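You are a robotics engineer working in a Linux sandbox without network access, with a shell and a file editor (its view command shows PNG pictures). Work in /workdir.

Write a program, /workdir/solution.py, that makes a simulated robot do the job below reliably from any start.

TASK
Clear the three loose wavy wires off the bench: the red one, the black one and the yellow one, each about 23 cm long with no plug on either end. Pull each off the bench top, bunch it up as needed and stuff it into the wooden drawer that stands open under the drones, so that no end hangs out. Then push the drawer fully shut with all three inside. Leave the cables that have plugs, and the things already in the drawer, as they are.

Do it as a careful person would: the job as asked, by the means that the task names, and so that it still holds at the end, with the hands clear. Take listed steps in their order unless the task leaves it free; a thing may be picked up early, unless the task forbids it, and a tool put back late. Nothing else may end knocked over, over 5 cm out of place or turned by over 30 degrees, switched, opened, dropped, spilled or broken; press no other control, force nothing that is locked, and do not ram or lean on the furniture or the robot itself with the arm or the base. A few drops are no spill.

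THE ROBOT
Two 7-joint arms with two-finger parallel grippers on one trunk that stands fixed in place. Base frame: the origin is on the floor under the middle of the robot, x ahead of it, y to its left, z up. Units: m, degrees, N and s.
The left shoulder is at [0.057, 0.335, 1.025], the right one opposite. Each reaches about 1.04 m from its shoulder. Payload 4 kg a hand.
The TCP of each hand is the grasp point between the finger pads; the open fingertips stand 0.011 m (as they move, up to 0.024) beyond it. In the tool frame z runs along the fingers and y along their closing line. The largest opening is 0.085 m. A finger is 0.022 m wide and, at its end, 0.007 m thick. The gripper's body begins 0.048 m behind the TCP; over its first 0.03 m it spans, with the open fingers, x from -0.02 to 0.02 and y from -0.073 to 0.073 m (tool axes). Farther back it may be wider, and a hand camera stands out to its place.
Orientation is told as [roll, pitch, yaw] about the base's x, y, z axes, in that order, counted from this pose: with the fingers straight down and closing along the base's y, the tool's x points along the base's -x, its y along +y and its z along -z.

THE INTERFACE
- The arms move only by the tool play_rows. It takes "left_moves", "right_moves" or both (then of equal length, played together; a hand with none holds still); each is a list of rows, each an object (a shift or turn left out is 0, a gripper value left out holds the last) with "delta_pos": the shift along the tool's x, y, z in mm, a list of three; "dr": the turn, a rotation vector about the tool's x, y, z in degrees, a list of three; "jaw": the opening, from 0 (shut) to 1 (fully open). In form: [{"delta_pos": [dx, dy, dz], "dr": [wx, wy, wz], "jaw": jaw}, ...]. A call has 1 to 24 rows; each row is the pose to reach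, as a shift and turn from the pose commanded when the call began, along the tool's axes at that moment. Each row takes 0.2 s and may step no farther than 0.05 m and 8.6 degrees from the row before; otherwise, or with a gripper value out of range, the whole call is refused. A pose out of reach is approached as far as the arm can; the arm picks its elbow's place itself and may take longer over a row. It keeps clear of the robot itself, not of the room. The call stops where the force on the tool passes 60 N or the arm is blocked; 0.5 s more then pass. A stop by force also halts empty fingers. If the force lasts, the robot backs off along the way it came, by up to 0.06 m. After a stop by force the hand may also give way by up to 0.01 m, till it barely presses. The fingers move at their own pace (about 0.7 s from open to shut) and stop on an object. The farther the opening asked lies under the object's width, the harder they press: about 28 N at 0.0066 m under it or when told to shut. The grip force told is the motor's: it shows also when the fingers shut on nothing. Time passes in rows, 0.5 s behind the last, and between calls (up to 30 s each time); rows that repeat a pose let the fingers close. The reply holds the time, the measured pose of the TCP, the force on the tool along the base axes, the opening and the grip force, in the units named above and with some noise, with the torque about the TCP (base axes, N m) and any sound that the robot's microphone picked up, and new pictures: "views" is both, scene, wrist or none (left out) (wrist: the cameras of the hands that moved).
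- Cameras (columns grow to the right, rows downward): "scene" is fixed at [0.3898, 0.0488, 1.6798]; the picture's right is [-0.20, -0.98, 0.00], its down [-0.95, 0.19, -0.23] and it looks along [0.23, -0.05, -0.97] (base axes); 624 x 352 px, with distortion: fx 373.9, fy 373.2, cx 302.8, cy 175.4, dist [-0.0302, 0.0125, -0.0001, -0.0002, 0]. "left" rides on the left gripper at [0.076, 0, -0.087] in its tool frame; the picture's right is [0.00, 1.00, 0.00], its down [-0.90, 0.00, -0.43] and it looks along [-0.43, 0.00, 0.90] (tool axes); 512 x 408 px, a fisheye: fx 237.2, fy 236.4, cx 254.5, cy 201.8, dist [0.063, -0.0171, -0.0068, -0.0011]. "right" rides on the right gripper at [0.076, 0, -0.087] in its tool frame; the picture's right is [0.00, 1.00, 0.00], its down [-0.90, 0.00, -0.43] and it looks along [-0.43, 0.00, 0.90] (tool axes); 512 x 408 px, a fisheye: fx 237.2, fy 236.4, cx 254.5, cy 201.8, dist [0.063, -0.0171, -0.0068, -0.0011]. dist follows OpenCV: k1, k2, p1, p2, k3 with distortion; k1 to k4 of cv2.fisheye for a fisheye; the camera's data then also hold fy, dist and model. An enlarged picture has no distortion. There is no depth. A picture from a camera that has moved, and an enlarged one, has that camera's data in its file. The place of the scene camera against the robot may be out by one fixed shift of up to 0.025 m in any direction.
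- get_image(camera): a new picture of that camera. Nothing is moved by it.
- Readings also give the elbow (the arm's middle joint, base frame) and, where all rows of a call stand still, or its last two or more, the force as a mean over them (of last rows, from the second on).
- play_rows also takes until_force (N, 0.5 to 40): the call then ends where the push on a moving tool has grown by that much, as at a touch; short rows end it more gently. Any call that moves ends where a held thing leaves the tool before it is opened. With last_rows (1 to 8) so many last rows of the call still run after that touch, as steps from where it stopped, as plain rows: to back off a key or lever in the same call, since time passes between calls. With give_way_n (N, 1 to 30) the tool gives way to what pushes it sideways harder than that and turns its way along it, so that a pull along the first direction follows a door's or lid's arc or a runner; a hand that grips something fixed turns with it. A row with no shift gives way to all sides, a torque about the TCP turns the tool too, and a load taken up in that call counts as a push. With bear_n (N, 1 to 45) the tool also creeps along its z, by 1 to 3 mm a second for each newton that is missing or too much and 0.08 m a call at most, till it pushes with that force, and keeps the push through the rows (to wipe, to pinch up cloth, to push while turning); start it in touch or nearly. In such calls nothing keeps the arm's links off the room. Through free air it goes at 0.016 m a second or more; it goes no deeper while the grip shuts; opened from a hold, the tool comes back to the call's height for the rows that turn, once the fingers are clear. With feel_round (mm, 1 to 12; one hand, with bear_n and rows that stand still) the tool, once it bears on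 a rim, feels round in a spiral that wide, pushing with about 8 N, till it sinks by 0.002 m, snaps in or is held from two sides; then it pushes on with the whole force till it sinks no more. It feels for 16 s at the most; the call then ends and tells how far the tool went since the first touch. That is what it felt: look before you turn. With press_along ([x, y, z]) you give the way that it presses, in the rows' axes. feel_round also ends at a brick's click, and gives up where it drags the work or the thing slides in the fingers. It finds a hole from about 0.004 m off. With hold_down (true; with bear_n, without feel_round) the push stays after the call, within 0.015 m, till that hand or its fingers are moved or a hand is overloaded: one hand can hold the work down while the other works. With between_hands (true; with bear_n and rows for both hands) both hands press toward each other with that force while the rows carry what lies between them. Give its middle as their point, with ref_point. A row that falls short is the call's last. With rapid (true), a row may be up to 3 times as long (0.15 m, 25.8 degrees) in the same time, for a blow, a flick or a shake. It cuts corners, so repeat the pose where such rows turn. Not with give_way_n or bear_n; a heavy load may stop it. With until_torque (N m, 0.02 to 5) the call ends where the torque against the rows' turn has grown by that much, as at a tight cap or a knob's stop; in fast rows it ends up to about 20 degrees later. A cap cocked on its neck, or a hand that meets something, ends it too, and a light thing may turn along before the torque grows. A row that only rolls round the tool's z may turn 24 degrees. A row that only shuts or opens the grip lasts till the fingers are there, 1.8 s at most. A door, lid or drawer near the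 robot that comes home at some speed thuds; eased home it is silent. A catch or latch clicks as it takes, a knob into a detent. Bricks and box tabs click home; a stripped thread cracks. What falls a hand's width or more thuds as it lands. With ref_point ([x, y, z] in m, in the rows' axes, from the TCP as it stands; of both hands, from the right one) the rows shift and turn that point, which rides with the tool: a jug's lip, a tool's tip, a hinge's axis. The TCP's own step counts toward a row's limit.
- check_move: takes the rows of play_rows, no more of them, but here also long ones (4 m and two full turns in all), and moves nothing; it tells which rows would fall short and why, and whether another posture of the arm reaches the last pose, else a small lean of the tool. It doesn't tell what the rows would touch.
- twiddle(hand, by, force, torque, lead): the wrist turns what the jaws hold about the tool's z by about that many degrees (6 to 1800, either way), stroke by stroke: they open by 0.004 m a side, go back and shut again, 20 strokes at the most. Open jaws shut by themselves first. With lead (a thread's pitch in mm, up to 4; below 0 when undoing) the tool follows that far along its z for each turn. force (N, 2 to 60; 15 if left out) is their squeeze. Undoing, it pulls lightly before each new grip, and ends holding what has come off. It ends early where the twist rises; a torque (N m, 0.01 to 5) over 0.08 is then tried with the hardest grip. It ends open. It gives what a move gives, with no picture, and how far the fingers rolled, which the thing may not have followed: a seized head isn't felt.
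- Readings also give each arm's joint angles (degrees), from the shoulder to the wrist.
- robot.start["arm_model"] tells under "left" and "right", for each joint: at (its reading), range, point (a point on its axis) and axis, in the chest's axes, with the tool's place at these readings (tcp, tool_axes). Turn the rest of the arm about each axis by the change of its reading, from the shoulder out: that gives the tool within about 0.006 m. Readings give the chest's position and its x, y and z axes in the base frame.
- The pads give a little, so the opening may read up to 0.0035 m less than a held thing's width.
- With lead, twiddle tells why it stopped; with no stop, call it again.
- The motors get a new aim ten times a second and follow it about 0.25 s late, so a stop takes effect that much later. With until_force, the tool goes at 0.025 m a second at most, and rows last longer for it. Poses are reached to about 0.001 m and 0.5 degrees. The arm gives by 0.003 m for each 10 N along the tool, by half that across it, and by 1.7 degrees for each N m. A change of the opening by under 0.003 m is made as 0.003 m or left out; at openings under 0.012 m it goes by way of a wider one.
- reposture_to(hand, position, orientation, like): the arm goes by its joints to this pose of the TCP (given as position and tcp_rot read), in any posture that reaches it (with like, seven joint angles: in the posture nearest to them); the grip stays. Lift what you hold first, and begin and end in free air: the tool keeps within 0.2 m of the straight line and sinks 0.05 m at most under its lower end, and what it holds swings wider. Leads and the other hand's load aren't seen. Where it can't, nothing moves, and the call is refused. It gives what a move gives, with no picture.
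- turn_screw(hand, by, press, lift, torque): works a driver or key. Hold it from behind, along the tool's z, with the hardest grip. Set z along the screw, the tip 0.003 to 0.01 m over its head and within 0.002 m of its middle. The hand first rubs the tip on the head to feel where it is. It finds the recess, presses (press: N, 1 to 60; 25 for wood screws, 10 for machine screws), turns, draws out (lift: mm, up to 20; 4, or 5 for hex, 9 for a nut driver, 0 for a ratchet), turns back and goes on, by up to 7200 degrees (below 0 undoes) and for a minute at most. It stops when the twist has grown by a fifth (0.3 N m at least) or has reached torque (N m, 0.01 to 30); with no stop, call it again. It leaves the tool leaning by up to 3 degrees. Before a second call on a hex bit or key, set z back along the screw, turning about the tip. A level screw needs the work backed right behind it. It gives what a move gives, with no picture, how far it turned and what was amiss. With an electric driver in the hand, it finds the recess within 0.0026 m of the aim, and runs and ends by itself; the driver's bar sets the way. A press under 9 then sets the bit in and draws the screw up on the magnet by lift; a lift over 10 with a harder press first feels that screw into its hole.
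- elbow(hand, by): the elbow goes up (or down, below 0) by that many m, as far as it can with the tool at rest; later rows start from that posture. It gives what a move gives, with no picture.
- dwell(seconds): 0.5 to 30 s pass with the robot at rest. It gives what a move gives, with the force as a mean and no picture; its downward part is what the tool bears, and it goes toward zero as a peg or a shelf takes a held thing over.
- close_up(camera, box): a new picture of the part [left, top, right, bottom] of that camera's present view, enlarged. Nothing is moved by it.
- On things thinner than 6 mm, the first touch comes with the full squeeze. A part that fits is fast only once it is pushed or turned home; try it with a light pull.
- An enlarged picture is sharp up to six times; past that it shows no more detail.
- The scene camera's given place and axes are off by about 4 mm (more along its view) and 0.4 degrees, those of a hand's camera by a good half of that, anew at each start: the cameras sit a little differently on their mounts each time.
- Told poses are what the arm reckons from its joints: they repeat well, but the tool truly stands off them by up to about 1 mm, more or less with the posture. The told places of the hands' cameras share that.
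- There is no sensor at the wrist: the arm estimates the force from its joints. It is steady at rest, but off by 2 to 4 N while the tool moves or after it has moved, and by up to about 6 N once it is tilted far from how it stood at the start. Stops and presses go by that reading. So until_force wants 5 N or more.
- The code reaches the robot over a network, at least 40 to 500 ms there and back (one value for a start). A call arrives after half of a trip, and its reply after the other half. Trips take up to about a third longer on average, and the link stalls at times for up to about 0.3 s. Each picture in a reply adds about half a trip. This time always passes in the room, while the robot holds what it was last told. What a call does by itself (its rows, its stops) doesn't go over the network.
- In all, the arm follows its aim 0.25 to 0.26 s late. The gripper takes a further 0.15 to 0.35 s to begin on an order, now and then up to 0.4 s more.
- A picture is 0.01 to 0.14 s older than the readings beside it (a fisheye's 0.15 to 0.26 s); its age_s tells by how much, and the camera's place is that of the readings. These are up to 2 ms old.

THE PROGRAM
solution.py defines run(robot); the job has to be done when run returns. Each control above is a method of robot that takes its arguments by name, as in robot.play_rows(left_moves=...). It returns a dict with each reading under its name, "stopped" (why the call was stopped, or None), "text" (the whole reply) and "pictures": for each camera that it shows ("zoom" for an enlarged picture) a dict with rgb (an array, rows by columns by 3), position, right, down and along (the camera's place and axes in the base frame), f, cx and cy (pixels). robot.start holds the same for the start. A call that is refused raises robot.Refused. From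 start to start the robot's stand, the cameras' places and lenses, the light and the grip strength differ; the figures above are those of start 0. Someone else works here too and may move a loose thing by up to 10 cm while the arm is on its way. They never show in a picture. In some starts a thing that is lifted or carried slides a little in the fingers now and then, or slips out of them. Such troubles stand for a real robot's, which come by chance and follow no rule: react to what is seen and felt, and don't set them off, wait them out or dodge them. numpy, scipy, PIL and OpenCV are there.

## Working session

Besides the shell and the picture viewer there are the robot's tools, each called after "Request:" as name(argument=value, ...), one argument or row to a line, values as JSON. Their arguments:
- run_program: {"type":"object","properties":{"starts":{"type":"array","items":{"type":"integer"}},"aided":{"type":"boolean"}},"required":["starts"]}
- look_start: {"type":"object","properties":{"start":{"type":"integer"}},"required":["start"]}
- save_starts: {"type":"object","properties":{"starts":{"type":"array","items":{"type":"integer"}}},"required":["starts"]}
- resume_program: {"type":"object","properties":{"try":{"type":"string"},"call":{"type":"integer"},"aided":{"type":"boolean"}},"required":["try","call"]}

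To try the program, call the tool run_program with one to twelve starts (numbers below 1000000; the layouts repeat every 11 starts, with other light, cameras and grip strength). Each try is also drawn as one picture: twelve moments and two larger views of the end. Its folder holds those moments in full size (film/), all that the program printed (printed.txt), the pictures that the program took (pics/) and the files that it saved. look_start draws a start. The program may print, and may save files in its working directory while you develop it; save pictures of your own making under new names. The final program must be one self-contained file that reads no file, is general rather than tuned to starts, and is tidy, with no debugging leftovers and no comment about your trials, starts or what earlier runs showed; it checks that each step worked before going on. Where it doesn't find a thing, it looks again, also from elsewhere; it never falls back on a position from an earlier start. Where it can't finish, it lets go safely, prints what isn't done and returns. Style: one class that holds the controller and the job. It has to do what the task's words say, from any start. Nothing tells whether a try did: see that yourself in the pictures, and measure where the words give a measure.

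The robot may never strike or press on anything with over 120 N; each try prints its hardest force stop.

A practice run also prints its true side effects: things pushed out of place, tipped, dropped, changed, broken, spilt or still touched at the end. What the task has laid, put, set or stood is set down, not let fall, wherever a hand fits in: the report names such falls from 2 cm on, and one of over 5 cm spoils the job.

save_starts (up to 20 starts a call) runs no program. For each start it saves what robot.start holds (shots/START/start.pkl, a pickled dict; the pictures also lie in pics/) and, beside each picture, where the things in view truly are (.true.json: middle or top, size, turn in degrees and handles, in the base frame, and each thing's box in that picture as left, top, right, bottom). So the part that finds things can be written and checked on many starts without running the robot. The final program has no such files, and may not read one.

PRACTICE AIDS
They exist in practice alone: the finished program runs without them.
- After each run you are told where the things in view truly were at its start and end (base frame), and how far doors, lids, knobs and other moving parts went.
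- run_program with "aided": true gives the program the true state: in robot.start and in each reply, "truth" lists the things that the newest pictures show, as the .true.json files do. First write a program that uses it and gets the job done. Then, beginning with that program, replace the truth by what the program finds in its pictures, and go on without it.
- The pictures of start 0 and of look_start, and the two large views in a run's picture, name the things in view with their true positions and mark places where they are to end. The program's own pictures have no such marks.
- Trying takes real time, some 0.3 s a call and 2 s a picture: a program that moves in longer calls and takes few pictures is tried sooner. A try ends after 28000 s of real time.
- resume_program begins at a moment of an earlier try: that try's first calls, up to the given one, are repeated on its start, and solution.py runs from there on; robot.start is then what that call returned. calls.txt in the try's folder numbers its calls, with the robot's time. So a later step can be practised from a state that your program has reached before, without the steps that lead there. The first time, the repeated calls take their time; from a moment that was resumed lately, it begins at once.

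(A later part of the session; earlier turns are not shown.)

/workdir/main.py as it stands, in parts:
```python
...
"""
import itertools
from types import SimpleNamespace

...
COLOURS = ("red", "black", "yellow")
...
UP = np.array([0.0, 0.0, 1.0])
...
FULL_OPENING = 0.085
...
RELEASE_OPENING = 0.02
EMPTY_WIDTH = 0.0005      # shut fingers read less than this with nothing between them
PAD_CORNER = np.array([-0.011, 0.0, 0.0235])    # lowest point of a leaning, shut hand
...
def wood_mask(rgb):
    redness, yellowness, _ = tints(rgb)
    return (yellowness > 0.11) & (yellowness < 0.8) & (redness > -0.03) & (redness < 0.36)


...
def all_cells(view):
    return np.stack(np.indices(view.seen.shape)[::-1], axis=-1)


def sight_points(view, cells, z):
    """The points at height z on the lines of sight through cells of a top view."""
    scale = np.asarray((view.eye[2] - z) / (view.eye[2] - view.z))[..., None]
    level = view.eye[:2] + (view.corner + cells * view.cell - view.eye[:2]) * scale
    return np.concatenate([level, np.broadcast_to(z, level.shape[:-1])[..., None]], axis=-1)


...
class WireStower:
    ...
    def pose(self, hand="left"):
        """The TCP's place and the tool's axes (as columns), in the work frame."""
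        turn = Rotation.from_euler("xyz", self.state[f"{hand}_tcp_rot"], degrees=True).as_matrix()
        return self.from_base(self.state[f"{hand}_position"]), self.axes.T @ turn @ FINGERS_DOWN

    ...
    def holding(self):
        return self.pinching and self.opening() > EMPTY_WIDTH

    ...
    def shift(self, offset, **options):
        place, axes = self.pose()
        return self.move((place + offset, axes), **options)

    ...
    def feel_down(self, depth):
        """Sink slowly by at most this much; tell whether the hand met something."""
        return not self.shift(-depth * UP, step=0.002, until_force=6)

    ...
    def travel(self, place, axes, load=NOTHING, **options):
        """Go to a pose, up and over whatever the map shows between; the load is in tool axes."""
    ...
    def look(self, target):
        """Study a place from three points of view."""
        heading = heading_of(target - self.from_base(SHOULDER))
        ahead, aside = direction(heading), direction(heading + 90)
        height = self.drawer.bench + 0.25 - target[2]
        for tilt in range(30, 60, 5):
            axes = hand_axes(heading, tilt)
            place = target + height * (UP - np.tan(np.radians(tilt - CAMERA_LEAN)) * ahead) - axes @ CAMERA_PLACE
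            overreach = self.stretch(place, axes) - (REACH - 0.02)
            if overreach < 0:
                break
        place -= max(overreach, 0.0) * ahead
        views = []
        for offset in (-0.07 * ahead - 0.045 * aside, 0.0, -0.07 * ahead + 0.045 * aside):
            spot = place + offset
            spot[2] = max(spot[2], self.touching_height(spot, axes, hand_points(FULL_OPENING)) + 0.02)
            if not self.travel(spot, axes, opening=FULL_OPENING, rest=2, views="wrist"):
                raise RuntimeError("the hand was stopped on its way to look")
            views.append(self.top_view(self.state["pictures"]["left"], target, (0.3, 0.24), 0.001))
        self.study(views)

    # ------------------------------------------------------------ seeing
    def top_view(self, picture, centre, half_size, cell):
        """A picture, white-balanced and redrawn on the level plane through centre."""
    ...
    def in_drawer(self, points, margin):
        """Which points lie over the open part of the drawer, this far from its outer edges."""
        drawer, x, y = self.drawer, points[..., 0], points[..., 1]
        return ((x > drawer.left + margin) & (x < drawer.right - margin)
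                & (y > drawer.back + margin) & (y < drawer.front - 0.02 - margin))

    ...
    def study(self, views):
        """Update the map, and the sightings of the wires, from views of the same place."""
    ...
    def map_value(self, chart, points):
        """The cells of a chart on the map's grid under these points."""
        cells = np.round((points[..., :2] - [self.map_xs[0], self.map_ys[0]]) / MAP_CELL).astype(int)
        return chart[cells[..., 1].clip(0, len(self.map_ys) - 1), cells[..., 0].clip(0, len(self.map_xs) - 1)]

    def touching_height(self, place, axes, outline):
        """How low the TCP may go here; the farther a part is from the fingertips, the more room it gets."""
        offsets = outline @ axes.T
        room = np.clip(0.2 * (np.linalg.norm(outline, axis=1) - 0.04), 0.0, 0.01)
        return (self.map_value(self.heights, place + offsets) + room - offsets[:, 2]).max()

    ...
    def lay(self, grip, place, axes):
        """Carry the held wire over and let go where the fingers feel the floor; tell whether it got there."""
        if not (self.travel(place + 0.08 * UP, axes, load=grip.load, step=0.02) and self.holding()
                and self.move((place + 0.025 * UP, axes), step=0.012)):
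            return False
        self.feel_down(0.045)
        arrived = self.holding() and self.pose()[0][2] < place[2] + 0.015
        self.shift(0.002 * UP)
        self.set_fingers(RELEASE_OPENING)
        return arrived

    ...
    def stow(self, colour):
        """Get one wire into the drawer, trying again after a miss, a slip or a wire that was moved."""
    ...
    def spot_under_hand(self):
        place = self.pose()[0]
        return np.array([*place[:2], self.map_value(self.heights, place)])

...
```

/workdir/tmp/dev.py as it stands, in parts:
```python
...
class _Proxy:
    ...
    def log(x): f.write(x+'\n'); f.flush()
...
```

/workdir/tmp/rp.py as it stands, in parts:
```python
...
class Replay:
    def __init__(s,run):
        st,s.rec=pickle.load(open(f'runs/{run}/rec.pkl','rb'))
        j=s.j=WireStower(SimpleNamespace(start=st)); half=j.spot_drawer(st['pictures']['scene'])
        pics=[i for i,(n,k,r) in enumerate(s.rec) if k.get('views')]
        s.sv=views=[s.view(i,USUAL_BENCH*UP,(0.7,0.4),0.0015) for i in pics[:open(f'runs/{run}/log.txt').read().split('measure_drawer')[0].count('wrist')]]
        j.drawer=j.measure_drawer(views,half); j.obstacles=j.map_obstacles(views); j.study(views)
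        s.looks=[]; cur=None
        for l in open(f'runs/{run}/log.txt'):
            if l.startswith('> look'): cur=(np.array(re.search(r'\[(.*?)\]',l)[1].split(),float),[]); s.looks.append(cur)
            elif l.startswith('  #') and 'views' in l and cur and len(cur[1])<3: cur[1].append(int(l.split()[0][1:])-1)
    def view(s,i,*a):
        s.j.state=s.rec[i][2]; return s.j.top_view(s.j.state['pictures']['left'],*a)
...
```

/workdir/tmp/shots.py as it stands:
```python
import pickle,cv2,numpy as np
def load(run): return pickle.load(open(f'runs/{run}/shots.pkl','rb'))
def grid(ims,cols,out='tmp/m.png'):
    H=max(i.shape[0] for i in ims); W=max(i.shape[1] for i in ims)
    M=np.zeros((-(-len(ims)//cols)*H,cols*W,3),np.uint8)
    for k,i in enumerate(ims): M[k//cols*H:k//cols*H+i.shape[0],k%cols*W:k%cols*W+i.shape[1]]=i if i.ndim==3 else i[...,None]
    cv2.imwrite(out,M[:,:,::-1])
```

Request:
run_program(
  starts=[43,44,45,46,47,48],
)

```text
start 43: the program ran to its end; ended at 205 s after 82 calls; force stops 0; side effects: none; picture: runs/013_start43/film.png
truly, at the start (base frame, m): spare red lead middle [0.898, 0.303, 0.762]; lead drawer middle [0.629, -0.089, 0.657], slid to 0.3 (shut 0.0, open 0.32); spare black lead middle [0.948, 0.254, 0.762]; spare yellow lead middle [0.997, 0.204, 0.762]; blue drone motor one middle [0.612, -0.19, 0.908], turned to -0.0 degrees (shut 0.0, open 360.0); skid drone motor three middle [0.655, -0.489, 0.901], turned to 0.0 degrees (shut 0.0, open 360.0); adapter cord middle [0.605, -0.385, 0.766]; two-pin plug middle [0.547, -0.443, 0.767], turned -131.0 degrees; grey battery plug middle [0.677, -0.289, 0.764], turned 138.0 degrees; grey battery black lead middle [0.717, -0.256, 0.766]; grey battery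 red lead middle [0.721, -0.261, 0.766]; mains adapter middle [0.637, -0.471, 0.775], turned 91.0 degrees; blue drone motor four middle [0.751, -0.489, 0.927], turned to -0.0 degrees (shut 0.0, open 360.0); blue-armed drone middle [0.824, -0.298, 0.88], turned -135.0 degrees; black pigtail lead middle [0.785, -0.272, 0.762]; black wire reel middle [0.477, -0.178, 0.647], turned -135.0 degrees
truly, at the end (base frame, m): lead drawer middle [0.841, -0.302, 0.657], slid to 0.0 (shut 0.0, open 0.32); blue drone motor one middle [0.612, -0.19, 0.908], turned to -0.0 degrees (shut 0.0, open 360.0); red battery plug middle [0.807, -0.177, 0.764], turned -101.0 degrees; blue drone motor two middle [0.9, -0.105, 0.882], turned to 0.0 degrees (shut 0.0, open 360.0); blue battery middle [0.894, -0.124, 0.773], turned 131.0 degrees; slim battery middle [0.916, -0.097, 0.777], turned 123.0 degrees; grey battery middle [0.795, -0.228, 0.77], turned 38.0 degrees; red battery red lead middle [0.868, -0.178, 0.766]; grey battery black lead middle [0.717, -0.256, 0.766]; red battery black lead middle [0.864, -0.184, 0.766]; grey battery red lead middle [0.721, -0.261, 0.766]; big battery middle [0.955, -0.098, 0.778], turned 117.0 degrees; grey battery plug middle [0.677, -0.289, 0.764], turned 138.0 degrees; skid drone motor three middle [0.655, -0.489, 0.901], turned to 0.0 degrees (shut 0.0, open 360.0); black pigtail lead middle [0.785, -0.272, 0.762]; long usb cable middle [1.01, 0.024, 0.779]
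truly, parts that move: lead drawer slides from 0 (shut) to 320 (open) mm: 300 at the start, -0 to 300 on the way, 0 at the end; blue drone motor one turns from 0 (shut) to 360 (open) degrees: -0 at the start, -0 to -0 on the way, -0 at the end; skid drone motor three turns from 0 (shut) to 360 (open) degrees: 0 at the start, 0 to 0 on the way, 0 at the end; blue drone motor four turns from 0 (shut) to 360 (open) degrees: -0 at the start, -0 to -0 on the way, -0 at the end; printer power key slides from 0 (shut) to 2 (open) mm: -0 at the start, -0 to -0 on the way, -0 at the end; printer preheat key slides from 0 (shut) to 2 (open) mm: -0 at the start, -0 to -0 on the way, -0 at the end; blue drone motor two turns from 0 (shut) to 360 (open) degrees: 0 at the start, 0 to 0 on the way, 0 at the end; black drone motor one turns from 0 (shut) to 360 (open) degrees: -0 at the start, -0 to -0 on the way, -0 at the end
All three wires are in the shut drawer.

start 44: the program ran to its end; ended at 198 s after 78 calls; force stops 0; side effects: none; picture: runs/013_start44/film.png
truly, at the start (base frame, m): spare red lead middle [0.898, 0.374, 0.762]; lead drawer middle [0.629, -0.019, 0.657], slid to 0.3 (shut 0.0, open 0.32); spare black lead middle [0.948, 0.324, 0.762]; spare yellow lead middle [0.997, 0.275, 0.762]; blue drone motor one middle [0.612, -0.119, 0.908], turned to -0.0 degrees (shut 0.0, open 360.0); skid drone motor three middle [0.655, -0.418, 0.901], turned to 0.0 degrees (shut 0.0, open 360.0); adapter cord middle [0.605, -0.314, 0.766]; grey battery plug middle [0.677, -0.219, 0.764], turned 138.0 degrees; two-pin plug middle [0.547, -0.372, 0.767], turned -131.0 degrees; grey battery black lead middle [0.717, -0.185, 0.766]; grey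 battery red lead middle [0.721, -0.191, 0.766]; blue drone motor four middle [0.751, -0.418, 0.927], turned to -0.0 degrees (shut 0.0, open 360.0); blue-armed drone middle [0.824, -0.228, 0.88], turned -135.0 degrees; mains adapter middle [0.637, -0.4, 0.775], turned 91.0 degrees; black pigtail lead middle [0.785, -0.201, 0.762]; grey battery middle [0.795, -0.157, 0.77], turned 38.0 degrees
truly, at the end (base frame, m): lead drawer middle [0.841, -0.231, 0.657], slid to 0.0 (shut 0.0, open 0.32); blue drone motor one middle [0.612, -0.119, 0.908], turned to -0.0 degrees (shut 0.0, open 360.0); red battery plug middle [0.807, -0.107, 0.764], turned -101.0 degrees; blue drone motor two middle [0.9, -0.034, 0.882], turned to 0.0 degrees (shut 0.0, open 360.0); blue battery middle [0.894, -0.053, 0.773], turned 131.0 degrees; slim battery middle [0.916, -0.026, 0.777], turned 123.0 degrees; grey battery middle [0.795, -0.157, 0.77], turned 38.0 degrees; red battery red lead middle [0.868, -0.107, 0.766]; red battery black lead middle [0.864, -0.113, 0.766]; grey battery black lead middle [0.717, -0.185, 0.766]; grey battery red lead middle [0.721, -0.191, 0.766]; skid drone motor three middle [0.655, -0.418, 0.901], turned to 0.0 degrees (shut 0.0, open 360.0); big battery middle [0.955, -0.027, 0.778], turned 117.0 degrees; printer power key middle [0.339, -0.535, 0.784], slid to -0.0 (shut 0.0, open 0.002); two-pin plug middle [0.547, -0.372, 0.767], turned -131.0 degrees; grey battery plug middle [0.677, -0.219, 0.764], turned 138.0 degrees
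truly, parts that move: lead drawer slides from 0 (shut) to 320 (open) mm: 300 at the start, -0 to 300 on the way, 0 at the end; blue drone motor one turns from 0 (shut) to 360 (open) degrees: -0 at the start, -0 to -0 on the way, -0 at the end; skid drone motor three turns from 0 (shut) to 360 (open) degrees: 0 at the start, 0 to 0 on the way, 0 at the end; blue drone motor four turns from 0 (shut) to 360 (open) degrees: -0 at the start, -0 to -0 on the way, -0 at the end; printer power key slides from 0 (shut) to 2 (open) mm: -0 at the start, -0 to -0 on the way, -0 at the end; printer preheat key slides from 0 (shut) to 2 (open) mm: -0 at the start, -0 to -0 on the way, -0 at the end; printer start key slides from 0 (shut) to 2 (open) mm: -0 at the start, -0 to -0 on the way, -0 at the end; blue drone motor two turns from 0 (shut) to 360 (open) degrees: 0 at the start, 0 to 0 on the way, 0 at the end
All three wires are in the shut drawer.

start 45: the program ran to its end; ended at 298 s after 107 calls; force stops 0; side effects: none; picture: runs/013_start45/film.png
truly, at the start (base frame, m): spare red lead middle [0.898, 0.303, 0.762]; lead drawer middle [0.629, -0.089, 0.657], slid to 0.3 (shut 0.0, open 0.32); spare black lead middle [0.948, 0.254, 0.762]; spare yellow lead middle [0.997, 0.204, 0.762]; blue drone motor one middle [0.612, -0.19, 0.908], turned to -0.0 degrees (shut 0.0, open 360.0); skid drone motor three middle [0.655, -0.489, 0.901], turned to 0.0 degrees (shut 0.0, open 360.0); adapter cord middle [0.605, -0.385, 0.766]; two-pin plug middle [0.547, -0.443, 0.767], turned -131.0 degrees; grey battery plug middle [0.677, -0.289, 0.764], turned 138.0 degrees; grey battery black lead middle [0.717, -0.256, 0.766]; grey battery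 red lead middle [0.721, -0.261, 0.766]; mains adapter middle [0.637, -0.471, 0.775], turned 91.0 degrees; blue landing foot middle [0.64, 0.013, 0.65], turned -135.0 degrees; green landing foot middle [0.689, 0.062, 0.65], turned -135.0 degrees; red landing foot middle [0.59, -0.037, 0.65], turned -135.0 degrees; blue-armed drone middle [0.824, -0.298, 0.88], turned -135.0 degrees
truly, at the end (base frame, m): lead drawer middle [0.841, -0.302, 0.657], slid to 0.0 (shut 0.0, open 0.32); blue drone motor one middle [0.612, -0.19, 0.908], turned to -0.0 degrees (shut 0.0, open 360.0); blue drone motor two middle [0.9, -0.105, 0.882], turned to 0.0 degrees (shut 0.0, open 360.0); red battery plug middle [0.807, -0.177, 0.764], turned -101.0 degrees; blue battery middle [0.894, -0.124, 0.773], turned 131.0 degrees; slim battery middle [0.916, -0.097, 0.777], turned 123.0 degrees; grey battery middle [0.795, -0.228, 0.77], turned 38.0 degrees; red battery red lead middle [0.868, -0.178, 0.766]; red battery black lead middle [0.864, -0.184, 0.766]; grey battery black lead middle [0.717, -0.256, 0.766]; grey battery red lead middle [0.721, -0.261, 0.766]; big battery middle [0.955, -0.098, 0.778], turned 117.0 degrees; skid drone motor three middle [0.655, -0.489, 0.901], turned to 0.0 degrees (shut 0.0, open 360.0); grey battery plug middle [0.677, -0.289, 0.764], turned 138.0 degrees; long usb cable middle [1.01, 0.024, 0.779]; black pigtail lead middle [0.785, -0.272, 0.762]
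truly, parts that move: lead drawer slides from 0 (shut) to 320 (open) mm: 300 at the start, -0 to 300 on the way, 0 at the end; blue drone motor one turns from 0 (shut) to 360 (open) degrees: -0 at the start, -0 to -0 on the way, -0 at the end; skid drone motor three turns from 0 (shut) to 360 (open) degrees: 0 at the start, 0 to 0 on the way, 0 at the end; printer power key slides from 0 (shut) to 2 (open) mm: -0 at the start, -0 to -0 on the way, -0 at the end; printer preheat key slides from 0 (shut) to 2 (open) mm: -0 at the start, -0 to -0 on the way, -0 at the end; blue drone motor two turns from 0 (shut) to 360 (open) degrees: 0 at the start, 0 to 0 on the way, 0 at the end; black drone motor one turns from 0 (shut) to 360 (open) degrees: -0 at the start, -0 to -0 on the way, -0 at the end; tool drawer slides from 0 (shut) to 320 (open) mm: 0 at the start, 0 to 0 on the way, 0 at the end
All three wires are in the shut drawer.

start 46: the program ran to its end; ended at 237 s after 89 calls; force stops 0; side effects: none; picture: runs/013_start46/film.png
truly, at the start (base frame, m): spare red lead middle [0.934, 0.339, 0.762]; lead drawer middle [0.665, -0.054, 0.657], slid to 0.3 (shut 0.0, open 0.32); spare black lead middle [0.983, 0.289, 0.762]; spare yellow lead middle [1.033, 0.24, 0.762]; blue drone motor one middle [0.648, -0.154, 0.908], turned to -0.0 degrees (shut 0.0, open 360.0); adapter cord middle [0.641, -0.349, 0.766]; grey battery plug middle [0.712, -0.254, 0.764], turned 138.0 degrees; skid drone motor three middle [0.691, -0.453, 0.901], turned to 0.0 degrees (shut 0.0, open 360.0); two-pin plug middle [0.582, -0.408, 0.767], turned -131.0 degrees; grey battery black lead middle [0.752, -0.221, 0.766]; grey battery red lead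 middle [0.756, -0.226, 0.766]; black wire reel middle [0.513, -0.143, 0.647], turned -135.0 degrees; mains adapter middle [0.673, -0.435, 0.775], turned 91.0 degrees; blue drone motor four middle [0.787, -0.453, 0.927], turned to -0.0 degrees (shut 0.0, open 360.0); blue-armed drone middle [0.86, -0.263, 0.88], turned -135.0 degrees; red wire reel middle [0.576, -0.079, 0.647], turned -135.0 degrees
truly, at the end (base frame, m): lead drawer middle [0.877, -0.266, 0.657], slid to 0.0 (shut 0.0, open 0.32); blue drone motor one middle [0.648, -0.154, 0.908], turned to -0.0 degrees (shut 0.0, open 360.0); red battery plug middle [0.843, -0.142, 0.764], turned -101.0 degrees; blue drone motor two middle [0.935, -0.07, 0.882], turned to 0.0 degrees (shut 0.0, open 360.0); blue battery middle [0.929, -0.089, 0.773], turned 131.0 degrees; slim battery middle [0.951, -0.062, 0.777], turned 123.0 degrees; grey battery middle [0.83, -0.192, 0.77], turned 38.0 degrees; red battery red lead middle [0.903, -0.142, 0.766]; red battery black lead middle [0.899, -0.148, 0.766]; grey battery black lead middle [0.752, -0.221, 0.766]; grey battery red lead middle [0.756, -0.226, 0.766]; big battery middle [0.991, -0.062, 0.778], turned 117.0 degrees; grey battery plug middle [0.712, -0.254, 0.764], turned 138.0 degrees; long usb cable middle [1.046, 0.059, 0.779]; black pigtail lead middle [0.82, -0.236, 0.762]; green-label battery middle [1.025, -0.032, 0.775], turned 123.0 degrees
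truly, parts that move: lead drawer slides from 0 (shut) to 320 (open) mm: 300 at the start, -0 to 300 on the way, 0 at the end; blue drone motor one turns from 0 (shut) to 360 (open) degrees: -0 at the start, -0 to -0 on the way, -0 at the end; skid drone motor three turns from 0 (shut) to 360 (open) degrees: 0 at the start, 0 to 0 on the way, 0 at the end; blue drone motor four turns from 0 (shut) to 360 (open) degrees: -0 at the start, -0 to -0 on the way, -0 at the end; printer power key slides from 0 (shut) to 2 (open) mm: -0 at the start, -0 to -0 on the way, -0 at the end; printer preheat key slides from 0 (shut) to 2 (open) mm: -0 at the start, -0 to -0 on the way, -0 at the end; printer start key slides from 0 (shut) to 2 (open) mm: -0 at the start, -0 to -0 on the way, -0 at the end; blue drone motor two turns from 0 (shut) to 360 (open) degrees: 0 at the start, 0 to 0 on the way, 0 at the end
All three wires are in the shut drawer.

start 47: the program ran to its end; ended at 232 s after 86 calls; force stops 0; side effects: none; picture: runs/013_start47/film.png
truly, at the start (base frame, m): spare red lead middle [0.898, 0.374, 0.762]; lead drawer middle [0.629, -0.019, 0.657], slid to 0.3 (shut 0.0, open 0.32); spare black lead middle [0.948, 0.324, 0.762]; spare yellow lead middle [0.997, 0.275, 0.762]; blue drone motor one middle [0.612, -0.119, 0.908], turned to -0.0 degrees (shut 0.0, open 360.0); skid drone motor three middle [0.655, -0.418, 0.901], turned to 0.0 degrees (shut 0.0, open 360.0); adapter cord middle [0.605, -0.314, 0.766]; grey battery plug middle [0.677, -0.219, 0.764], turned 138.0 degrees; two-pin plug middle [0.547, -0.372, 0.767], turned -131.0 degrees; grey battery black lead middle [0.717, -0.185, 0.766]; grey battery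 red lead middle [0.721, -0.191, 0.766]; mains adapter middle [0.637, -0.4, 0.775], turned 91.0 degrees; blue-armed drone middle [0.824, -0.228, 0.88], turned -135.0 degrees; black pigtail lead middle [0.785, -0.201, 0.762]; grey battery middle [0.795, -0.157, 0.77], turned 38.0 degrees; black wire reel middle [0.477, -0.107, 0.647], turned -135.0 degrees
truly, at the end (base frame, m): lead drawer middle [0.841, -0.231, 0.657], slid to 0.0 (shut 0.0, open 0.32); blue drone motor one middle [0.612, -0.119, 0.908], turned to -0.0 degrees (shut 0.0, open 360.0); red battery plug middle [0.807, -0.107, 0.764], turned -101.0 degrees; blue drone motor two middle [0.9, -0.034, 0.882], turned to 0.0 degrees (shut 0.0, open 360.0); blue battery middle [0.894, -0.053, 0.773], turned 131.0 degrees; slim battery middle [0.916, -0.026, 0.777], turned 123.0 degrees; grey battery middle [0.795, -0.157, 0.77], turned 38.0 degrees; red battery red lead middle [0.868, -0.107, 0.766]; grey battery black lead middle [0.717, -0.185, 0.766]; red battery black lead middle [0.864, -0.113, 0.766]; skid drone motor three middle [0.655, -0.418, 0.901], turned to 0.0 degrees (shut 0.0, open 360.0); grey battery red lead middle [0.721, -0.191, 0.766]; big battery middle [0.955, -0.027, 0.778], turned 117.0 degrees; printer power key middle [0.339, -0.535, 0.784], slid to -0.0 (shut 0.0, open 0.002); two-pin plug middle [0.547, -0.372, 0.767], turned -131.0 degrees; grey battery plug middle [0.677, -0.219, 0.764], turned 138.0 degrees
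truly, parts that move: lead drawer slides from 0 (shut) to 320 (open) mm: 300 at the start, -0 to 300 on the way, 0 at the end; blue drone motor one turns from 0 (shut) to 360 (open) degrees: -0 at the start, -0 to -0 on the way, -0 at the end; skid drone motor three turns from 0 (shut) to 360 (open) degrees: 0 at the start, 0 to 0 on the way, 0 at the end; printer power key slides from 0 (shut) to 2 (open) mm: -0 at the start, -0 to -0 on the way, -0 at the end; printer preheat key slides from 0 (shut) to 2 (open) mm: -0 at the start, -0 to -0 on the way, -0 at the end; printer start key slides from 0 (shut) to 2 (open) mm: -0 at the start, -0 to -0 on the way, -0 at the end; blue drone motor two turns from 0 (shut) to 360 (open) degrees: 0 at the start, 0 to 0 on the way, 0 at the end; black drone motor one turns from 0 (shut) to 360 (open) degrees: -0 at the start, -0 to -0 on the way, -0 at the end
All three wires are in the shut drawer.

start 48: the program ran to its end; ended at 227 s after 84 calls; force stops 0; side effects: none; picture: runs/013_start48/film.png
truly, at the start (base frame, m): spare red lead middle [0.898, 0.303, 0.762]; lead drawer middle [0.629, -0.089, 0.657], slid to 0.3 (shut 0.0, open 0.32); spare black lead middle [0.948, 0.254, 0.762]; spare yellow lead middle [0.997, 0.204, 0.762]; blue drone motor one middle [0.612, -0.19, 0.908], turned to -0.0 degrees (shut 0.0, open 360.0); adapter cord middle [0.605, -0.385, 0.766]; skid drone motor three middle [0.655, -0.489, 0.901], turned to 0.0 degrees (shut 0.0, open 360.0); grey battery plug middle [0.677, -0.289, 0.764], turned 138.0 degrees; two-pin plug middle [0.547, -0.443, 0.767], turned -131.0 degrees; grey battery black lead middle [0.717, -0.256, 0.766]; grey battery red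 lead middle [0.721, -0.261, 0.766]; mains adapter middle [0.637, -0.471, 0.775], turned 91.0 degrees; blue drone motor four middle [0.751, -0.489, 0.927], turned to -0.0 degrees (shut 0.0, open 360.0); blue-armed drone middle [0.824, -0.298, 0.88], turned -135.0 degrees; black pigtail lead middle [0.785, -0.272, 0.762]; grey battery middle [0.795, -0.228, 0.77], turned 38.0 degrees
truly, at the end (base frame, m): lead drawer middle [0.841, -0.302, 0.657], slid to 0.0 (shut 0.0, open 0.32); blue drone motor one middle [0.612, -0.19, 0.908], turned to -0.0 degrees (shut 0.0, open 360.0); blue drone motor two middle [0.9, -0.105, 0.882], turned to 0.0 degrees (shut 0.0, open 360.0); red battery plug middle [0.807, -0.177, 0.764], turned -101.0 degrees; blue battery middle [0.894, -0.124, 0.773], turned 131.0 degrees; slim battery middle [0.916, -0.097, 0.777], turned 123.0 degrees; red battery red lead middle [0.868, -0.178, 0.766]; grey battery middle [0.795, -0.228, 0.77], turned 38.0 degrees; red battery black lead middle [0.864, -0.184, 0.766]; grey battery black lead middle [0.717, -0.256, 0.766]; grey battery red lead middle [0.721, -0.261, 0.766]; big battery middle [0.955, -0.098, 0.778], turned 117.0 degrees; skid drone motor three middle [0.655, -0.489, 0.901], turned to 0.0 degrees (shut 0.0, open 360.0); grey battery plug middle [0.677, -0.289, 0.764], turned 138.0 degrees; long usb cable middle [1.01, 0.024, 0.779]; green-label battery middle [0.99, -0.068, 0.775], turned 123.0 degrees
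truly, parts that move: lead drawer slides from 0 (shut) to 320 (open) mm: 300 at the start, -0 to 300 on the way, 0 at the end; blue drone motor one turns from 0 (shut) to 360 (open) degrees: -0 at the start, -0 to -0 on the way, -0 at the end; skid drone motor three turns from 0 (shut) to 360 (open) degrees: 0 at the start, 0 to 0 on the way, 0 at the end; blue drone motor four turns from 0 (shut) to 360 (open) degrees: -0 at the start, -0 to -0 on the way, -0 at the end; printer power key slides from 0 (shut) to 2 (open) mm: -0 at the start, -0 to -0 on the way, -0 at the end; printer preheat key slides from 0 (shut) to 2 (open) mm: -0 at the start, -0 to -0 on the way, -0 at the end; blue drone motor two turns from 0 (shut) to 360 (open) degrees: 0 at the start, 0 to 0 on the way, 0 at the end; black drone motor one turns from 0 (shut) to 360 (open) degrees: -0 at the start, -0 to -0 on the way, -0 at the end
All three wires are in the shut drawer.
```

```bash
cd /workdir && python3 tmp/st.py 013 | cut -c1-330; sed -i "s/for i in pics\[:open(f'runs\/{run}\/log.txt').read().split('measure_drawer')\[0\].count('wrist')\]\]/for i in pics[:open(f'runs\/{run}\/log.txt').read().split('measure_drawer')[0].count('wrist')][:5]]/" tmp/rp.py; OMP_NUM_THREADS=1 python3 tmp/surv.py 013
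```

```text
013_start43 [TRICK survey fails ront=0.193 bench=0.761 front_top=0.734 rim=0.717 floor=0.637] bench=0.759 front_top=0.734 rim=0.72 floor=0.636 L 
   h-9/t30 s-13 -> 0.058,-0.009 h-34/t30 off 1 dz+1 pick=T [TRICK slip at [0.09 0.01 0.86] w=0.0] lay=F L IN L 
   h-16/t45 s-13 -> 0.044,-0.016 h-34/t40 off 0 dz+1 pick=T dz-1 lay=T L IN L 
   h-28/t55 s-14 -> 0.06,-0.005 h-29/t50 off 1 dz+1 pick=T dz+2 lay=T L IN IN IN IN All three wires are in the shut drawer.
013_start44 [TRICK survey fails ront=0.187 bench=0.757 front_top=0.728 rim=0.713 floor=0.631] bench=0.755 front_top=0.727 rim=0.714 floor=0.63 L 
   h-5/t30 s-13 -> 0.044,-0.007 h-29/t40 off 1 dz+8 pick=T lay=F L IN L 
   h-16/t40 s-13 -> 0.044,0.013 h-24/t40 off 1 dz+7 pick=T dz+7 lay=T L IN L 
   h-21/t55 s-13 -> 0.04,-0.015 h-29/t50 off 1 dz+8 pick=T [TRICK slip at [ 0.06 -0.02  0.85] w=0.0] lay=F L IN IN IN IN dz+70(no touch) All three wires are in the shut drawer.
013_start45 [TRICK survey fails ront=0.154 bench=0.764 front_top=0.738 rim=0.721 floor=0.643] bench=0.765 front_top=0.736 rim=0.723 floor=0.643 L 
   h-7/t30 s-13 -> 0.104,-0.046 h-32/t40 off 1 dz-5 pick=T [TRICK slip at [ 0.1  -0.05  0.85] w=0.0] lay=F L IN L 
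   h-11/t45 s-13 -> 0.094,-0.018 h-22/t40 off 0 dz-4 pick=T [TRICK slip at [0.43 0.02 0.87] w=0.0] lay=F L 
   h-23/t35 s-12 -> 0.085,-0.046 h-37/t40 off 0 dz-4 pick=T [TRICK slip at [0.42 0.01 0.85] w=0.0] lay=F L 
   h-22/t40 s-13 -> 0.091,-0.054 h-32/t50 off 0 dz-5 pick=T [TRICK slip at [ 0.09 -0.05  0.86] w=0.0] lay=F L IN L 
   h-26/t55 s-14 -> 0.101,-0.054 h-32/t50 off 0 dz-4 pick=T dz-7 lay=T L IN IN IN IN All three wires are in the shut drawer.
013_start46 [TRICK survey fails front=0.17 bench=0.754 front_top=0.732 rim=0.717 floor=0.633] [TRICK survey fails ront=0.171 bench=0.757 front_top=0.732 rim=0.718 floor=0.636] bench=0.757 front_top=0.73 rim=0.717 floor=0.635 L 
   h-15/t35 s-13 -> 0.061,-0.034 h-31/t50 off 0 dz+3 pick=T [TRICK slip at [ 0.13 -0.01  0.86] w=0.0] lay=F L IN L 
   h-18/t50 s-13 -> 0.061,-0.034 h-31/t50 off 1 dz+3 pick=T dz+1 lay=T L IN L 
   h-32/t64 s-14 -> 0.061,-0.044 h-36/t50 off 1 dz+2 pick=T dz+1 lay=T L IN IN IN IN thud All three wires are in the shut drawer.
013_start47 bench=0.764 front_top=0.735 rim=0.723 floor=0.639 L 
   h-10/t30 s-13 -> 0.081,-0.014 h-32/t50 off 1 dz-4 pick=T [TRICK slip at [0.3  0.07 0.87] w=0.0] lay=F L 
   h-13/t30 s-13 -> 0.084,-0.006 h-32/t40 off 0 dz-2(no touch) pick=T [TRICK slip at [ 0.08 -0.01  0.82] w=0.0] lay=F L IN L 
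   h-15/t40 s-13 -> 0.084,0.013 h-27/t40 off 1 dz-4 pick=T dz-3 lay=T L IN L 
   h-20/t55 s-14 -> 0.081,-0.024 h-32/t50 off 1 dz-4 pick=T [TRICK slip at [ 0.16 -0.02  0.86] w=0.0] lay=F L IN IN IN IN dz+68(no touch) thud All three wires are in the shut drawer.
013_start48 [TRICK survey fails ront=0.195 bench=0.762 front_top=0.737 rim=0.723 floor=0.637] bench=0.763 front_top=0.737 rim=0.724 floor=0.638 L 
   h-9/t30 s-13 -> 0.044,-0.016 h-33/t40 off 1 dz-4 pick=T dz-2 lay=T L IN L 
   h-19/t40 s-14 -> 0.054,0.003 h-28/t40 off 0 dz-3 pick=T dz-3 lay=T L IN L 
   h-21/t60 s-14 -> 0.051,-0.014 h-33/t50 off 0 dz-3 pick=T dz-1 lay=T L IN IN IN IN All three wires are in the shut drawer.
013_start43 w0.495 b0.761 rim-0.044 drim+0.001 margin0.040 top0.97 area686 small427 clear0.047
013_start44 w0.492 b0.757 rim-0.044 drim-0.002 margin0.038 top0.97 area755 small415 clear0.048
013_start45 w0.495 b0.764 rim-0.042 drim+0.001 margin0.040 top0.97 area681 small430 clear0.054
013_start46 w0.491 b0.754 rim-0.037 drim+0.001 margin0.039 top0.96 area676 small487 clear0.055
013_start47 w0.493 b0.764 rim-0.041 drim+0.000 margin0.036 top0.97 area658 small461 clear0.052
013_start48 w0.492 b0.762 rim-0.038 drim-0.003 margin0.041 top0.97 area655 small459 clear0.047
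```

```bash
cd /workdir && grep -n -m1 -B6 -A14 '< pick' runs/013_start44/log.txt | sed 's/j=\[[^]]*\]//' | cut -c1-480; sed -n '18,24p' runs/013_start44/calls.txt | cut -c1-200
```

```text
28-  #18 play_rows n=8 {'views': 'wrist'} t=50.2 p=[0.423 0.126 0.83 ] F=[-1.1, -0.9, 0.0] w=0.0276  el=1.149 stop=None 
29-< offset_at_hover [0.1s] [ 0.     0.001 -0.   ]
30-  #19 play_rows n=2 {} t=51.4 p=[0.422 0.127 0.802] F=[-0.9, -0.2, 1.3] w=0.0279  el=1.136 stop=None 
31-  #20 play_rows n=19 {'until_force': 6} t=54.4 p=[0.423 0.126 0.788] F=[0.6, -0.7, 3.0] w=0.0276  el=1.1291 stop=stopped in row 12 (left hand): the force on the tool changed by as much as was asked; the commanded pose now lies on the row's line, as far along as the tool got 
32-  #21 play_rows n=2 {} t=55.9 p=[0.422 0.127 0.788] F=[0.7, -0.4, 3.2] w=0.0021  el=1.1309 stop=None 
33-  #22 play_rows n=5 {} t=57.5 p=[0.422 0.128 0.838] F=[-0.6, -0.7, 0.9] w=0.0021  el=1.1511 stop=None 
34:< pick [0.1s] True
35-  #23 play_rows n=24 {} t=62.9 p=[ 0.044 -0.007  0.822] F=[-0.8, -0.7, 2.1] w=0.0003  el=1.2499 stop=None 
36-  #24 play_rows n=5 {} t=64.8 p=[ 0.045 -0.006  0.735] F=[-1.8, -0.6, 0.2] w=0.0003  el=1.1909 stop=None 
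37-< lay [0.0s] False
38-> let_go ()
39-  #25 play_rows n=2 {} t=66.2 p=[ 0.044 -0.006  0.735] F=[-1.9, -0.9, 0.5] w=0.0195  el=1.1908 stop=None 
40-  #26 play_rows n=6 {} t=68.0 p=[ 0.044 -0.006  0.844] F=[0.0, -0.8, 0.0] w=0.0195  el=1.2649 stop=None 
41-  #27 elbow n=0 {'hand': 'left', 'by': 0.1} t=69.5 p=[ 0.045 -0.007  0.845] F=[-0.9, -1.0, 1.4] w=0.0195  el=1.2699 stop=None 
42-> look ([ 0.045 -0.006  0.63 ])
43-  #28 play_rows n=9 {'views': 'wrist'} t=71.9 p=[-0.04   0.097  0.892] F=[-0.4, -0.6, -0.8] w=0.0852  el=1.374 stop=None 
44-  #29 play_rows n=5 {'views': 'wrist'} t=73.7 p=[0.026 0.045 0.89 ] F=[-0.6, -1.9, 0.7] w=0.0852  el=1.3341 stop=None 
45-  #30 play_rows n=5 {'views': 'wrist'} t=75.5 p=[0.046 0.127 0.892] F=[-1.9, -1.6, -0.4] w=0.0852  el=1.3679 stop=None 
46-     sees colour=red visible=1.0 length=0.255 sunk=1.0 sure=1.0 merit=0.265 box=(array([-0.04 , -0.088,  0.63 ]), array([0.159, 0.029, 0.632]))
47-< find [1.1s] colour=red visible=1.0 length=0.255 sunk=1.0 sure=1.0 merit=0.265 box=(array([-0.04 , -0.088,  0.63 ]), array([0.159, 0.029, 0.632]))
48-< is_stowed [0.0s] True
18 50.2 s play_rows
19 51.4 s play_rows
20 54.4 s play_rows
21 55.9 s play_rows
22 57.5 s play_rows
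23 62.9 s play_rows
24 64.8 s play_rows
```

```bash
cd /workdir && python3 - <<'E'
import glob,re,collections
empty=collections.Counter(); seqs=[]
for d in sorted(glob.glob('runs/0*')):
    if int(d[5:8])<8: continue
    t=open(d+'/log.txt').read()
    if '> shut_drawer' in t:
        a,b=t.split('> shut_drawer'); empty.update(re.findall(r' w=(\S+)',b))
    else: a=t
    cur=[]
    for l in a.split('\n'):
        m=re.match(r'  #.* w=(\S+)',l)
        if m and float(m[1])<0.006: cur.append(int(round(float(m[1])*1e4)))
        elif m and cur: seqs.append((d[5:],cur)); cur=[]
print('empty',empty)
c=collections.Counter(w for _,s in seqs for w in s); print(sorted(c.items()))
for d,s in seqs:
    if min(s)<10 and max(s)>0 or max(s)<10 and len(s)>1: print(d,s)
E
```

```text
empty Counter({'0.0': 329})
[(0, 43), (3, 2), (12, 26), (13, 12), (14, 6), (15, 58), (16, 75), (17, 52), (19, 115), (20, 170), (21, 115), (22, 18), (23, 62), (24, 46), (25, 7)]
013_start44 [21, 21, 3, 3]
```

```bash
cd /workdir && python3 - <<'E'
s=open('main.py').read()
def rep(a,b):
    global s
    assert s.count(a)==1,(s.count(a),a)
    s=s.replace(a,b)
rep('EMPTY_WIDTH = 0.0005 ','EMPTY_WIDTH = 0.00015')
rep('''        if not (self.travel(place + 0.08 * UP, axes, load=grip.load, step=0.02) and self.holding()
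''','''        if not (self.travel(place + 0.08 * UP, axes, load=grip.load, step=0.02)
''')
open('main.py','w').write(s)
E
sed -n 14,36p main.py; sed -n '/def get_ready/,$p' main.py; python3 -m pyflakes main.py 2>&1 | head; awk 'length>120' main.py
```

```text
COLOURS = ("red", "black", "yellow")
WIRE_LENGTH = 0.25        # m, measured along the waves
WIRE_SAG = 2.8            # a held wire droops by this times the square of its free length
USUAL_BENCH = 0.75        # m; only aims the first look, the height is then measured

UP = np.array([0.0, 0.0, 1.0])
FINGERS_DOWN = np.diag([-1.0, 1.0, -1.0])
FULL_OPENING = 0.085
PINCH_OPENING = 0.028     # straddles one wire and spares its neighbours
RELEASE_OPENING = 0.02
EMPTY_WIDTH = 0.00015     # shut fingers read less than this with nothing between them
PAD_CORNER = np.array([-0.011, 0.0, 0.0235])    # lowest point of a leaning, shut hand
CAMERA_PLACE = np.array([0.076, 0.0, -0.087])   # tool axes
CAMERA_LEAN = 25.0        # degrees of tilt at which the hand camera looks straight down
WRIST_LENGTH = 0.31       # from the wrist's centre to the TCP
SHOULDER = np.array([0.057, 0.335, 1.025])      # the left one, base frame
TUCKED = np.array([0.38, 0.34, 1.08])           # the left hand drawn in, base frame
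REACH = 0.72              # from shoulder to wrist, with the elbow still a little bent
MAP_CELL = 0.005
OFF_PICTURE = -1000.0
NOTHING = np.zeros((0, 3))
PUSHED_HOME = 0.05        # from the TCP to the bench's edge at a shut drawer: fingertip and front panel

    def get_ready(self):
        """Draw the right hand in, and turn the left one so that its camera rides in front."""
        place, axes = self.pose()
        place[2] = max(place[2], USUAL_BENCH + 0.25)
        turned = Rotation.from_euler("z", 100, degrees=True).as_matrix() @ axes
        if not (self.move((TUCKED * [1, -1, 1], self.pose("right")[1]), hand="right")
                and self.move((place, axes), (place, turned))):
            raise RuntimeError("the hands could not get ready")

    def survey(self):
        """Find the drawer, then measure it and map its surround from above."""
        picture = self.robot.start["pictures"]["scene"]
        for spread in (1.0, 1.2, 0.8):
            half = self.spot_drawer(picture)
            if half is not None:
                views = []
                for x, y in ((-0.1, 0.16), (-0.1, 0.02), (0.0, 0.02), (0.1, 0.02), (0.1, 0.16)):
                    place = np.array([x * spread, y * spread, USUAL_BENCH + 0.25])
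                    if self.move((place, hand_axes(-90, CAMERA_LEAN)), rest=2, views="wrist"):
                        views.append(self.top_view(self.state["pictures"]["left"], USUAL_BENCH * UP,
                                                   (0.7, 0.4), 0.0015))
                self.drawer = self.measure_drawer(views, half)
                if self.drawer is not None:
                    self.obstacles = self.map_obstacles(views)
                    self.study(views)
                    self.in_sight = {}
                    return
            self.move((self.from_base(TUCKED), self.pose()[1]))
            picture = self.robot.get_image(camera="scene")["pictures"]["scene"]
        raise RuntimeError("the open drawer was not found")

    def find(self, colour):
        """A fresh sighting of a wire, or None. One that shows only a part is the last resort."""
        if colour in self.in_sight and self.in_sight[colour].sure:
            return self.in_sight[colour]
        partial = {}
        for target in self.places_to_search(colour):
            for _ in range(2):
                self.look(target)
                wire = self.in_sight.get(colour)
                if wire is None or wire.sure:
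                    break
                if wire.length > 0.6 * WIRE_LENGTH:
                    partial[wire.merit] = target
                target = self.expected[colour]
            if wire is not None and (wire.sure or wire.sunk):
                return wire
        if not partial or colour in self.stowed:
            return None
        self.look(partial[max(partial)])
        return self.in_sight.get(colour)

    def pick(self, wire, grip):
        """Pinch a wire and lift it; tell whether it is held."""
        if not self.travel(grip.place + 0.05 * UP, grip.axes, opening=grip.opening, rest=2, views="wrist"):
            return False
        offset = self.offset_at_hover(wire, grip)
        if offset is None or not self.move((grip.place + offset + 0.022 * UP, grip.axes), step=0.015):
            return False
        self.feel_down(grip.depth + 0.022)
        self.set_fingers(0.0)
        return self.holding() and self.shift(0.05 * UP, step=0.012) and self.holding()

    def lay(self, grip, place, axes):
        """Carry the held wire over and let go where the fingers feel the floor; tell whether it got there."""
        if not (self.travel(place + 0.08 * UP, axes, load=grip.load, step=0.02)
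                and self.move((place + 0.025 * UP, axes), step=0.012)):
            return False
        self.feel_down(0.045)
        arrived = self.holding() and self.pose()[0][2] < place[2] + 0.015
        self.shift(0.002 * UP)
        self.set_fingers(RELEASE_OPENING)
        return arrived

    def let_go(self):
        """Set down what the hand may still hold, right where it is, and rise."""
        if self.holding():
            self.feel_down(self.pose()[0][2] - self.drawer.floor)
        self.withdraw()

    def stow(self, colour):
        """Get one wire into the drawer, trying again after a miss, a slip or a wire that was moved."""
        for tries_left in range(8, -1, -1):
            wire = self.find(colour)
            if wire is None:
                print(f"The {colour} wire was laid in the drawer and shows nowhere else."
                      if colour in self.stowed else f"The {colour} wire was not found.")
                return
            self.stowed.pop(colour, None)
            if self.is_stowed(wire):
                self.stowed[colour] = wire.points
                return
            grip = self.plan_grip(wire) if tries_left else None
            goal = self.plan_lay(grip) if grip else None
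            self.in_sight = {}
            if goal is not None:
                if self.pick(wire, grip):
                    if self.lay(grip, *goal):   # counts as stowed unless the next look shows otherwise
                        self.stowed[colour] = self.spot_under_hand()[None]
                    self.expected[colour] = self.spot_under_hand()
                self.let_go()
                self.state = self.robot.elbow(hand="left", by=0.1)
        print(f"The {colour} wire could not be brought into the drawer.")

    def spot_under_hand(self):
        place = self.pose()[0]
        return np.array([*place[:2], self.map_value(self.heights, place)])

    def shut_drawer(self):
        """Push the drawer home with shut fingers, beside its knob, and check that it stays shut."""
        drawer = self.drawer
        quarters = np.interp([0.25, 0.75], [0, 1], [drawer.left, drawer.right])
        x = min(quarters, key=lambda x: self.obstacles[:, np.abs(self.map_xs - x) < 0.08].max())
        axes, outward = hand_axes(-90, 50), direction(90)
        start = np.array([x, drawer.front + 0.055, drawer.front_top - 0.028])
        if not self.travel(start + 0.07 * UP, axes, opening=0.0) or self.feel_down(0.07):
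            raise RuntimeError("the way to the drawer's front is blocked")
        near_home = drawer.back + PUSHED_HOME + 0.016
        for force in (35, 50):
            self.push_to(near_home, 0.005, force)
            if self.pose()[0][1] < near_home + 0.015:
                self.push_to(near_home - 0.04, 0.0008, force)
            stop = self.pose()[0][1]
            self.shift(0.015 * outward, step=0.01)
            touched = not self.push_to(stop - 0.01, 0.002, 8)
            stayed = touched and stop < near_home - 0.004 and self.pose()[0][1] < stop + 0.003
            if stayed:
                break
        self.shift(0.1 * outward, step=0.02)
        self.shift(0.1 * outward + 0.15 * UP, rest=1, views="wrist")
        view = self.top_view(self.state["pictures"]["left"], drawer.rim * UP, (0.3, 0.2), 0.002)
        opening = self.in_drawer(sight_points(view, all_cells(view), drawer.rim), 0.04) & view.seen
        self.drawer_shut = stayed and (wood_mask(view.rgb) & (view.rgb[..., 1] > 0.45))[opening].mean() < 0.2

    def run(self):
        try:
            self.get_ready()
            self.survey()
            for colour in COLOURS:
                self.stow(colour)
            for colour in list(self.stowed):    # a later wire may have disturbed an earlier one
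                self.stow(colour)
            if len(self.stowed) == len(COLOURS):
                self.shut_drawer()
        except (RuntimeError, self.robot.Refused) as trouble:
            print(f"Stopped: {trouble}.")
            if self.drawer is not None:
                self.let_go()
        undone = [f"the {colour} wire is not in the drawer" for colour in COLOURS if colour not in self.stowed]
        if not self.drawer_shut:
            undone.append("the drawer is not shut")
        print("Not done: " + "; ".join(undone) + "." if undone else "All three wires are in the shut drawer.")


def run(robot):
    WireStower(robot).run()
python3.13: No module named pyflakes
```

```bash
cd /workdir && python3 - <<'E'
s=open('main.py').read()
def rep(a,b):
    global s
    assert s.count(a)==1,(s.count(a),a)
    s=s.replace(a,b)
rep('''        start = np.array([x, drawer.front + 0.055, drawer.front_top - 0.028])
        if not self.travel(start + 0.07 * UP, axes, opening=0.0) or self.feel_down(0.07):
            raise RuntimeError("the way to the drawer's front is blocked")
''','''        for gap in (0.055, 0.08):
            above = np.array([x, drawer.front + gap, drawer.front_top + 0.042])
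            if self.travel(above, axes, opening=0.0) and self.shift(-0.07 * UP, step=0.004, until_force=10):
                break
        else:
            raise RuntimeError("the way to the drawer's front is blocked")
''')
rep('''            if not self.travel(spot, axes, opening=FULL_OPENING, rest=2, views="wrist"):
                raise RuntimeError("the hand was stopped on its way to look")
            views.append(self.top_view(self.state["pictures"]["left"], target, (0.3, 0.24), 0.001))
        self.study(views)
''','''            if self.travel(spot, axes, opening=FULL_OPENING, rest=2, views="wrist"):
                views.append(self.top_view(self.state["pictures"]["left"], target, (0.3, 0.24), 0.001))
            elif self.state["stopped"]:
                raise RuntimeError("the hand was stopped on its way to look")
        self.study(views if len(views) > 1 else [])
''')
rep('''            if wire is None:
                print(f"The {colour} wire was laid in the drawer and shows nowhere else."
                      if colour in self.stowed else f"The {colour} wire was not found.")
                return
''','''            if wire is None:
                if colour in self.stowed:
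                    print(f"The {colour} wire was laid in the drawer, but can no longer be made out.")
                return
''')
rep('''                self.state = self.robot.elbow(hand="left", by=0.1)
        print(f"The {colour} wire could not be brought into the drawer.")
''','''                self.state = self.robot.elbow(hand="left", by=0.1)
''')
rep('''            for colour in COLOURS:
                self.stow(colour)
            for colour in list(self.stowed):    # a later wire may have disturbed an earlier one
                self.stow(colour)
''','''            for colour in 2 * COLOURS:      # twice: a later wire may disturb or uncover an earlier one
                self.stow(colour)
''')
rep('''        """Get one wire into the drawer, trying again after a miss, a slip or a wire that was moved."""
        for tries_left in range(8, -1, -1):''','''        """Get one wire into the drawer, trying again after a miss, a slip or a wire that was moved."""
        for tries_left in range(6, -1, -1):''')
rep('''    def spot_under_hand(self):
        place = self.pose()[0]
        return np.array([*place[:2], self.map_value(self.heights, place)])

''','')
rep('''    def touching_height(self, place, axes, outline):''','''    def spot_under_hand(self):
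        place = self.pose()[0]
        return np.array([*place[:2], self.map_value(self.heights, place)])

    def touching_height(self, place, axes, outline):''')
rep('''        opening = self.in_drawer(sight_points(view, all_cells(view), drawer.rim), 0.04) & view.seen
        self.drawer_shut = stayed and (wood_mask(view.rgb) & (view.rgb[..., 1] > 0.45))[opening].mean() < 0.2
''','''        vacated = self.in_drawer(sight_points(view, all_cells(view), drawer.rim), 0.04) & view.seen
        self.drawer_shut = stayed and (wood_mask(view.rgb) & (view.rgb[..., 1] > 0.45))[vacated].mean() < 0.2
''')
open('main.py','w').write(s)
import ast,re
t=ast.parse(s)
names=[n.name for n in ast.walk(t) if isinstance(n,ast.FunctionDef)]+[x.id for n in t.body if isinstance(n,ast.Assign) for x in n.targets]+['itertools','cv2','ndimage','Rotation','SimpleNamespace']
print('unused:',[n for n in names if len(re.findall(r'\b'+n+r'\b',s))<2])
E
cat main.py tmp/dev.py > solution.py && python3 -c "import solution"
```

```text
unused: ['__init__']
```

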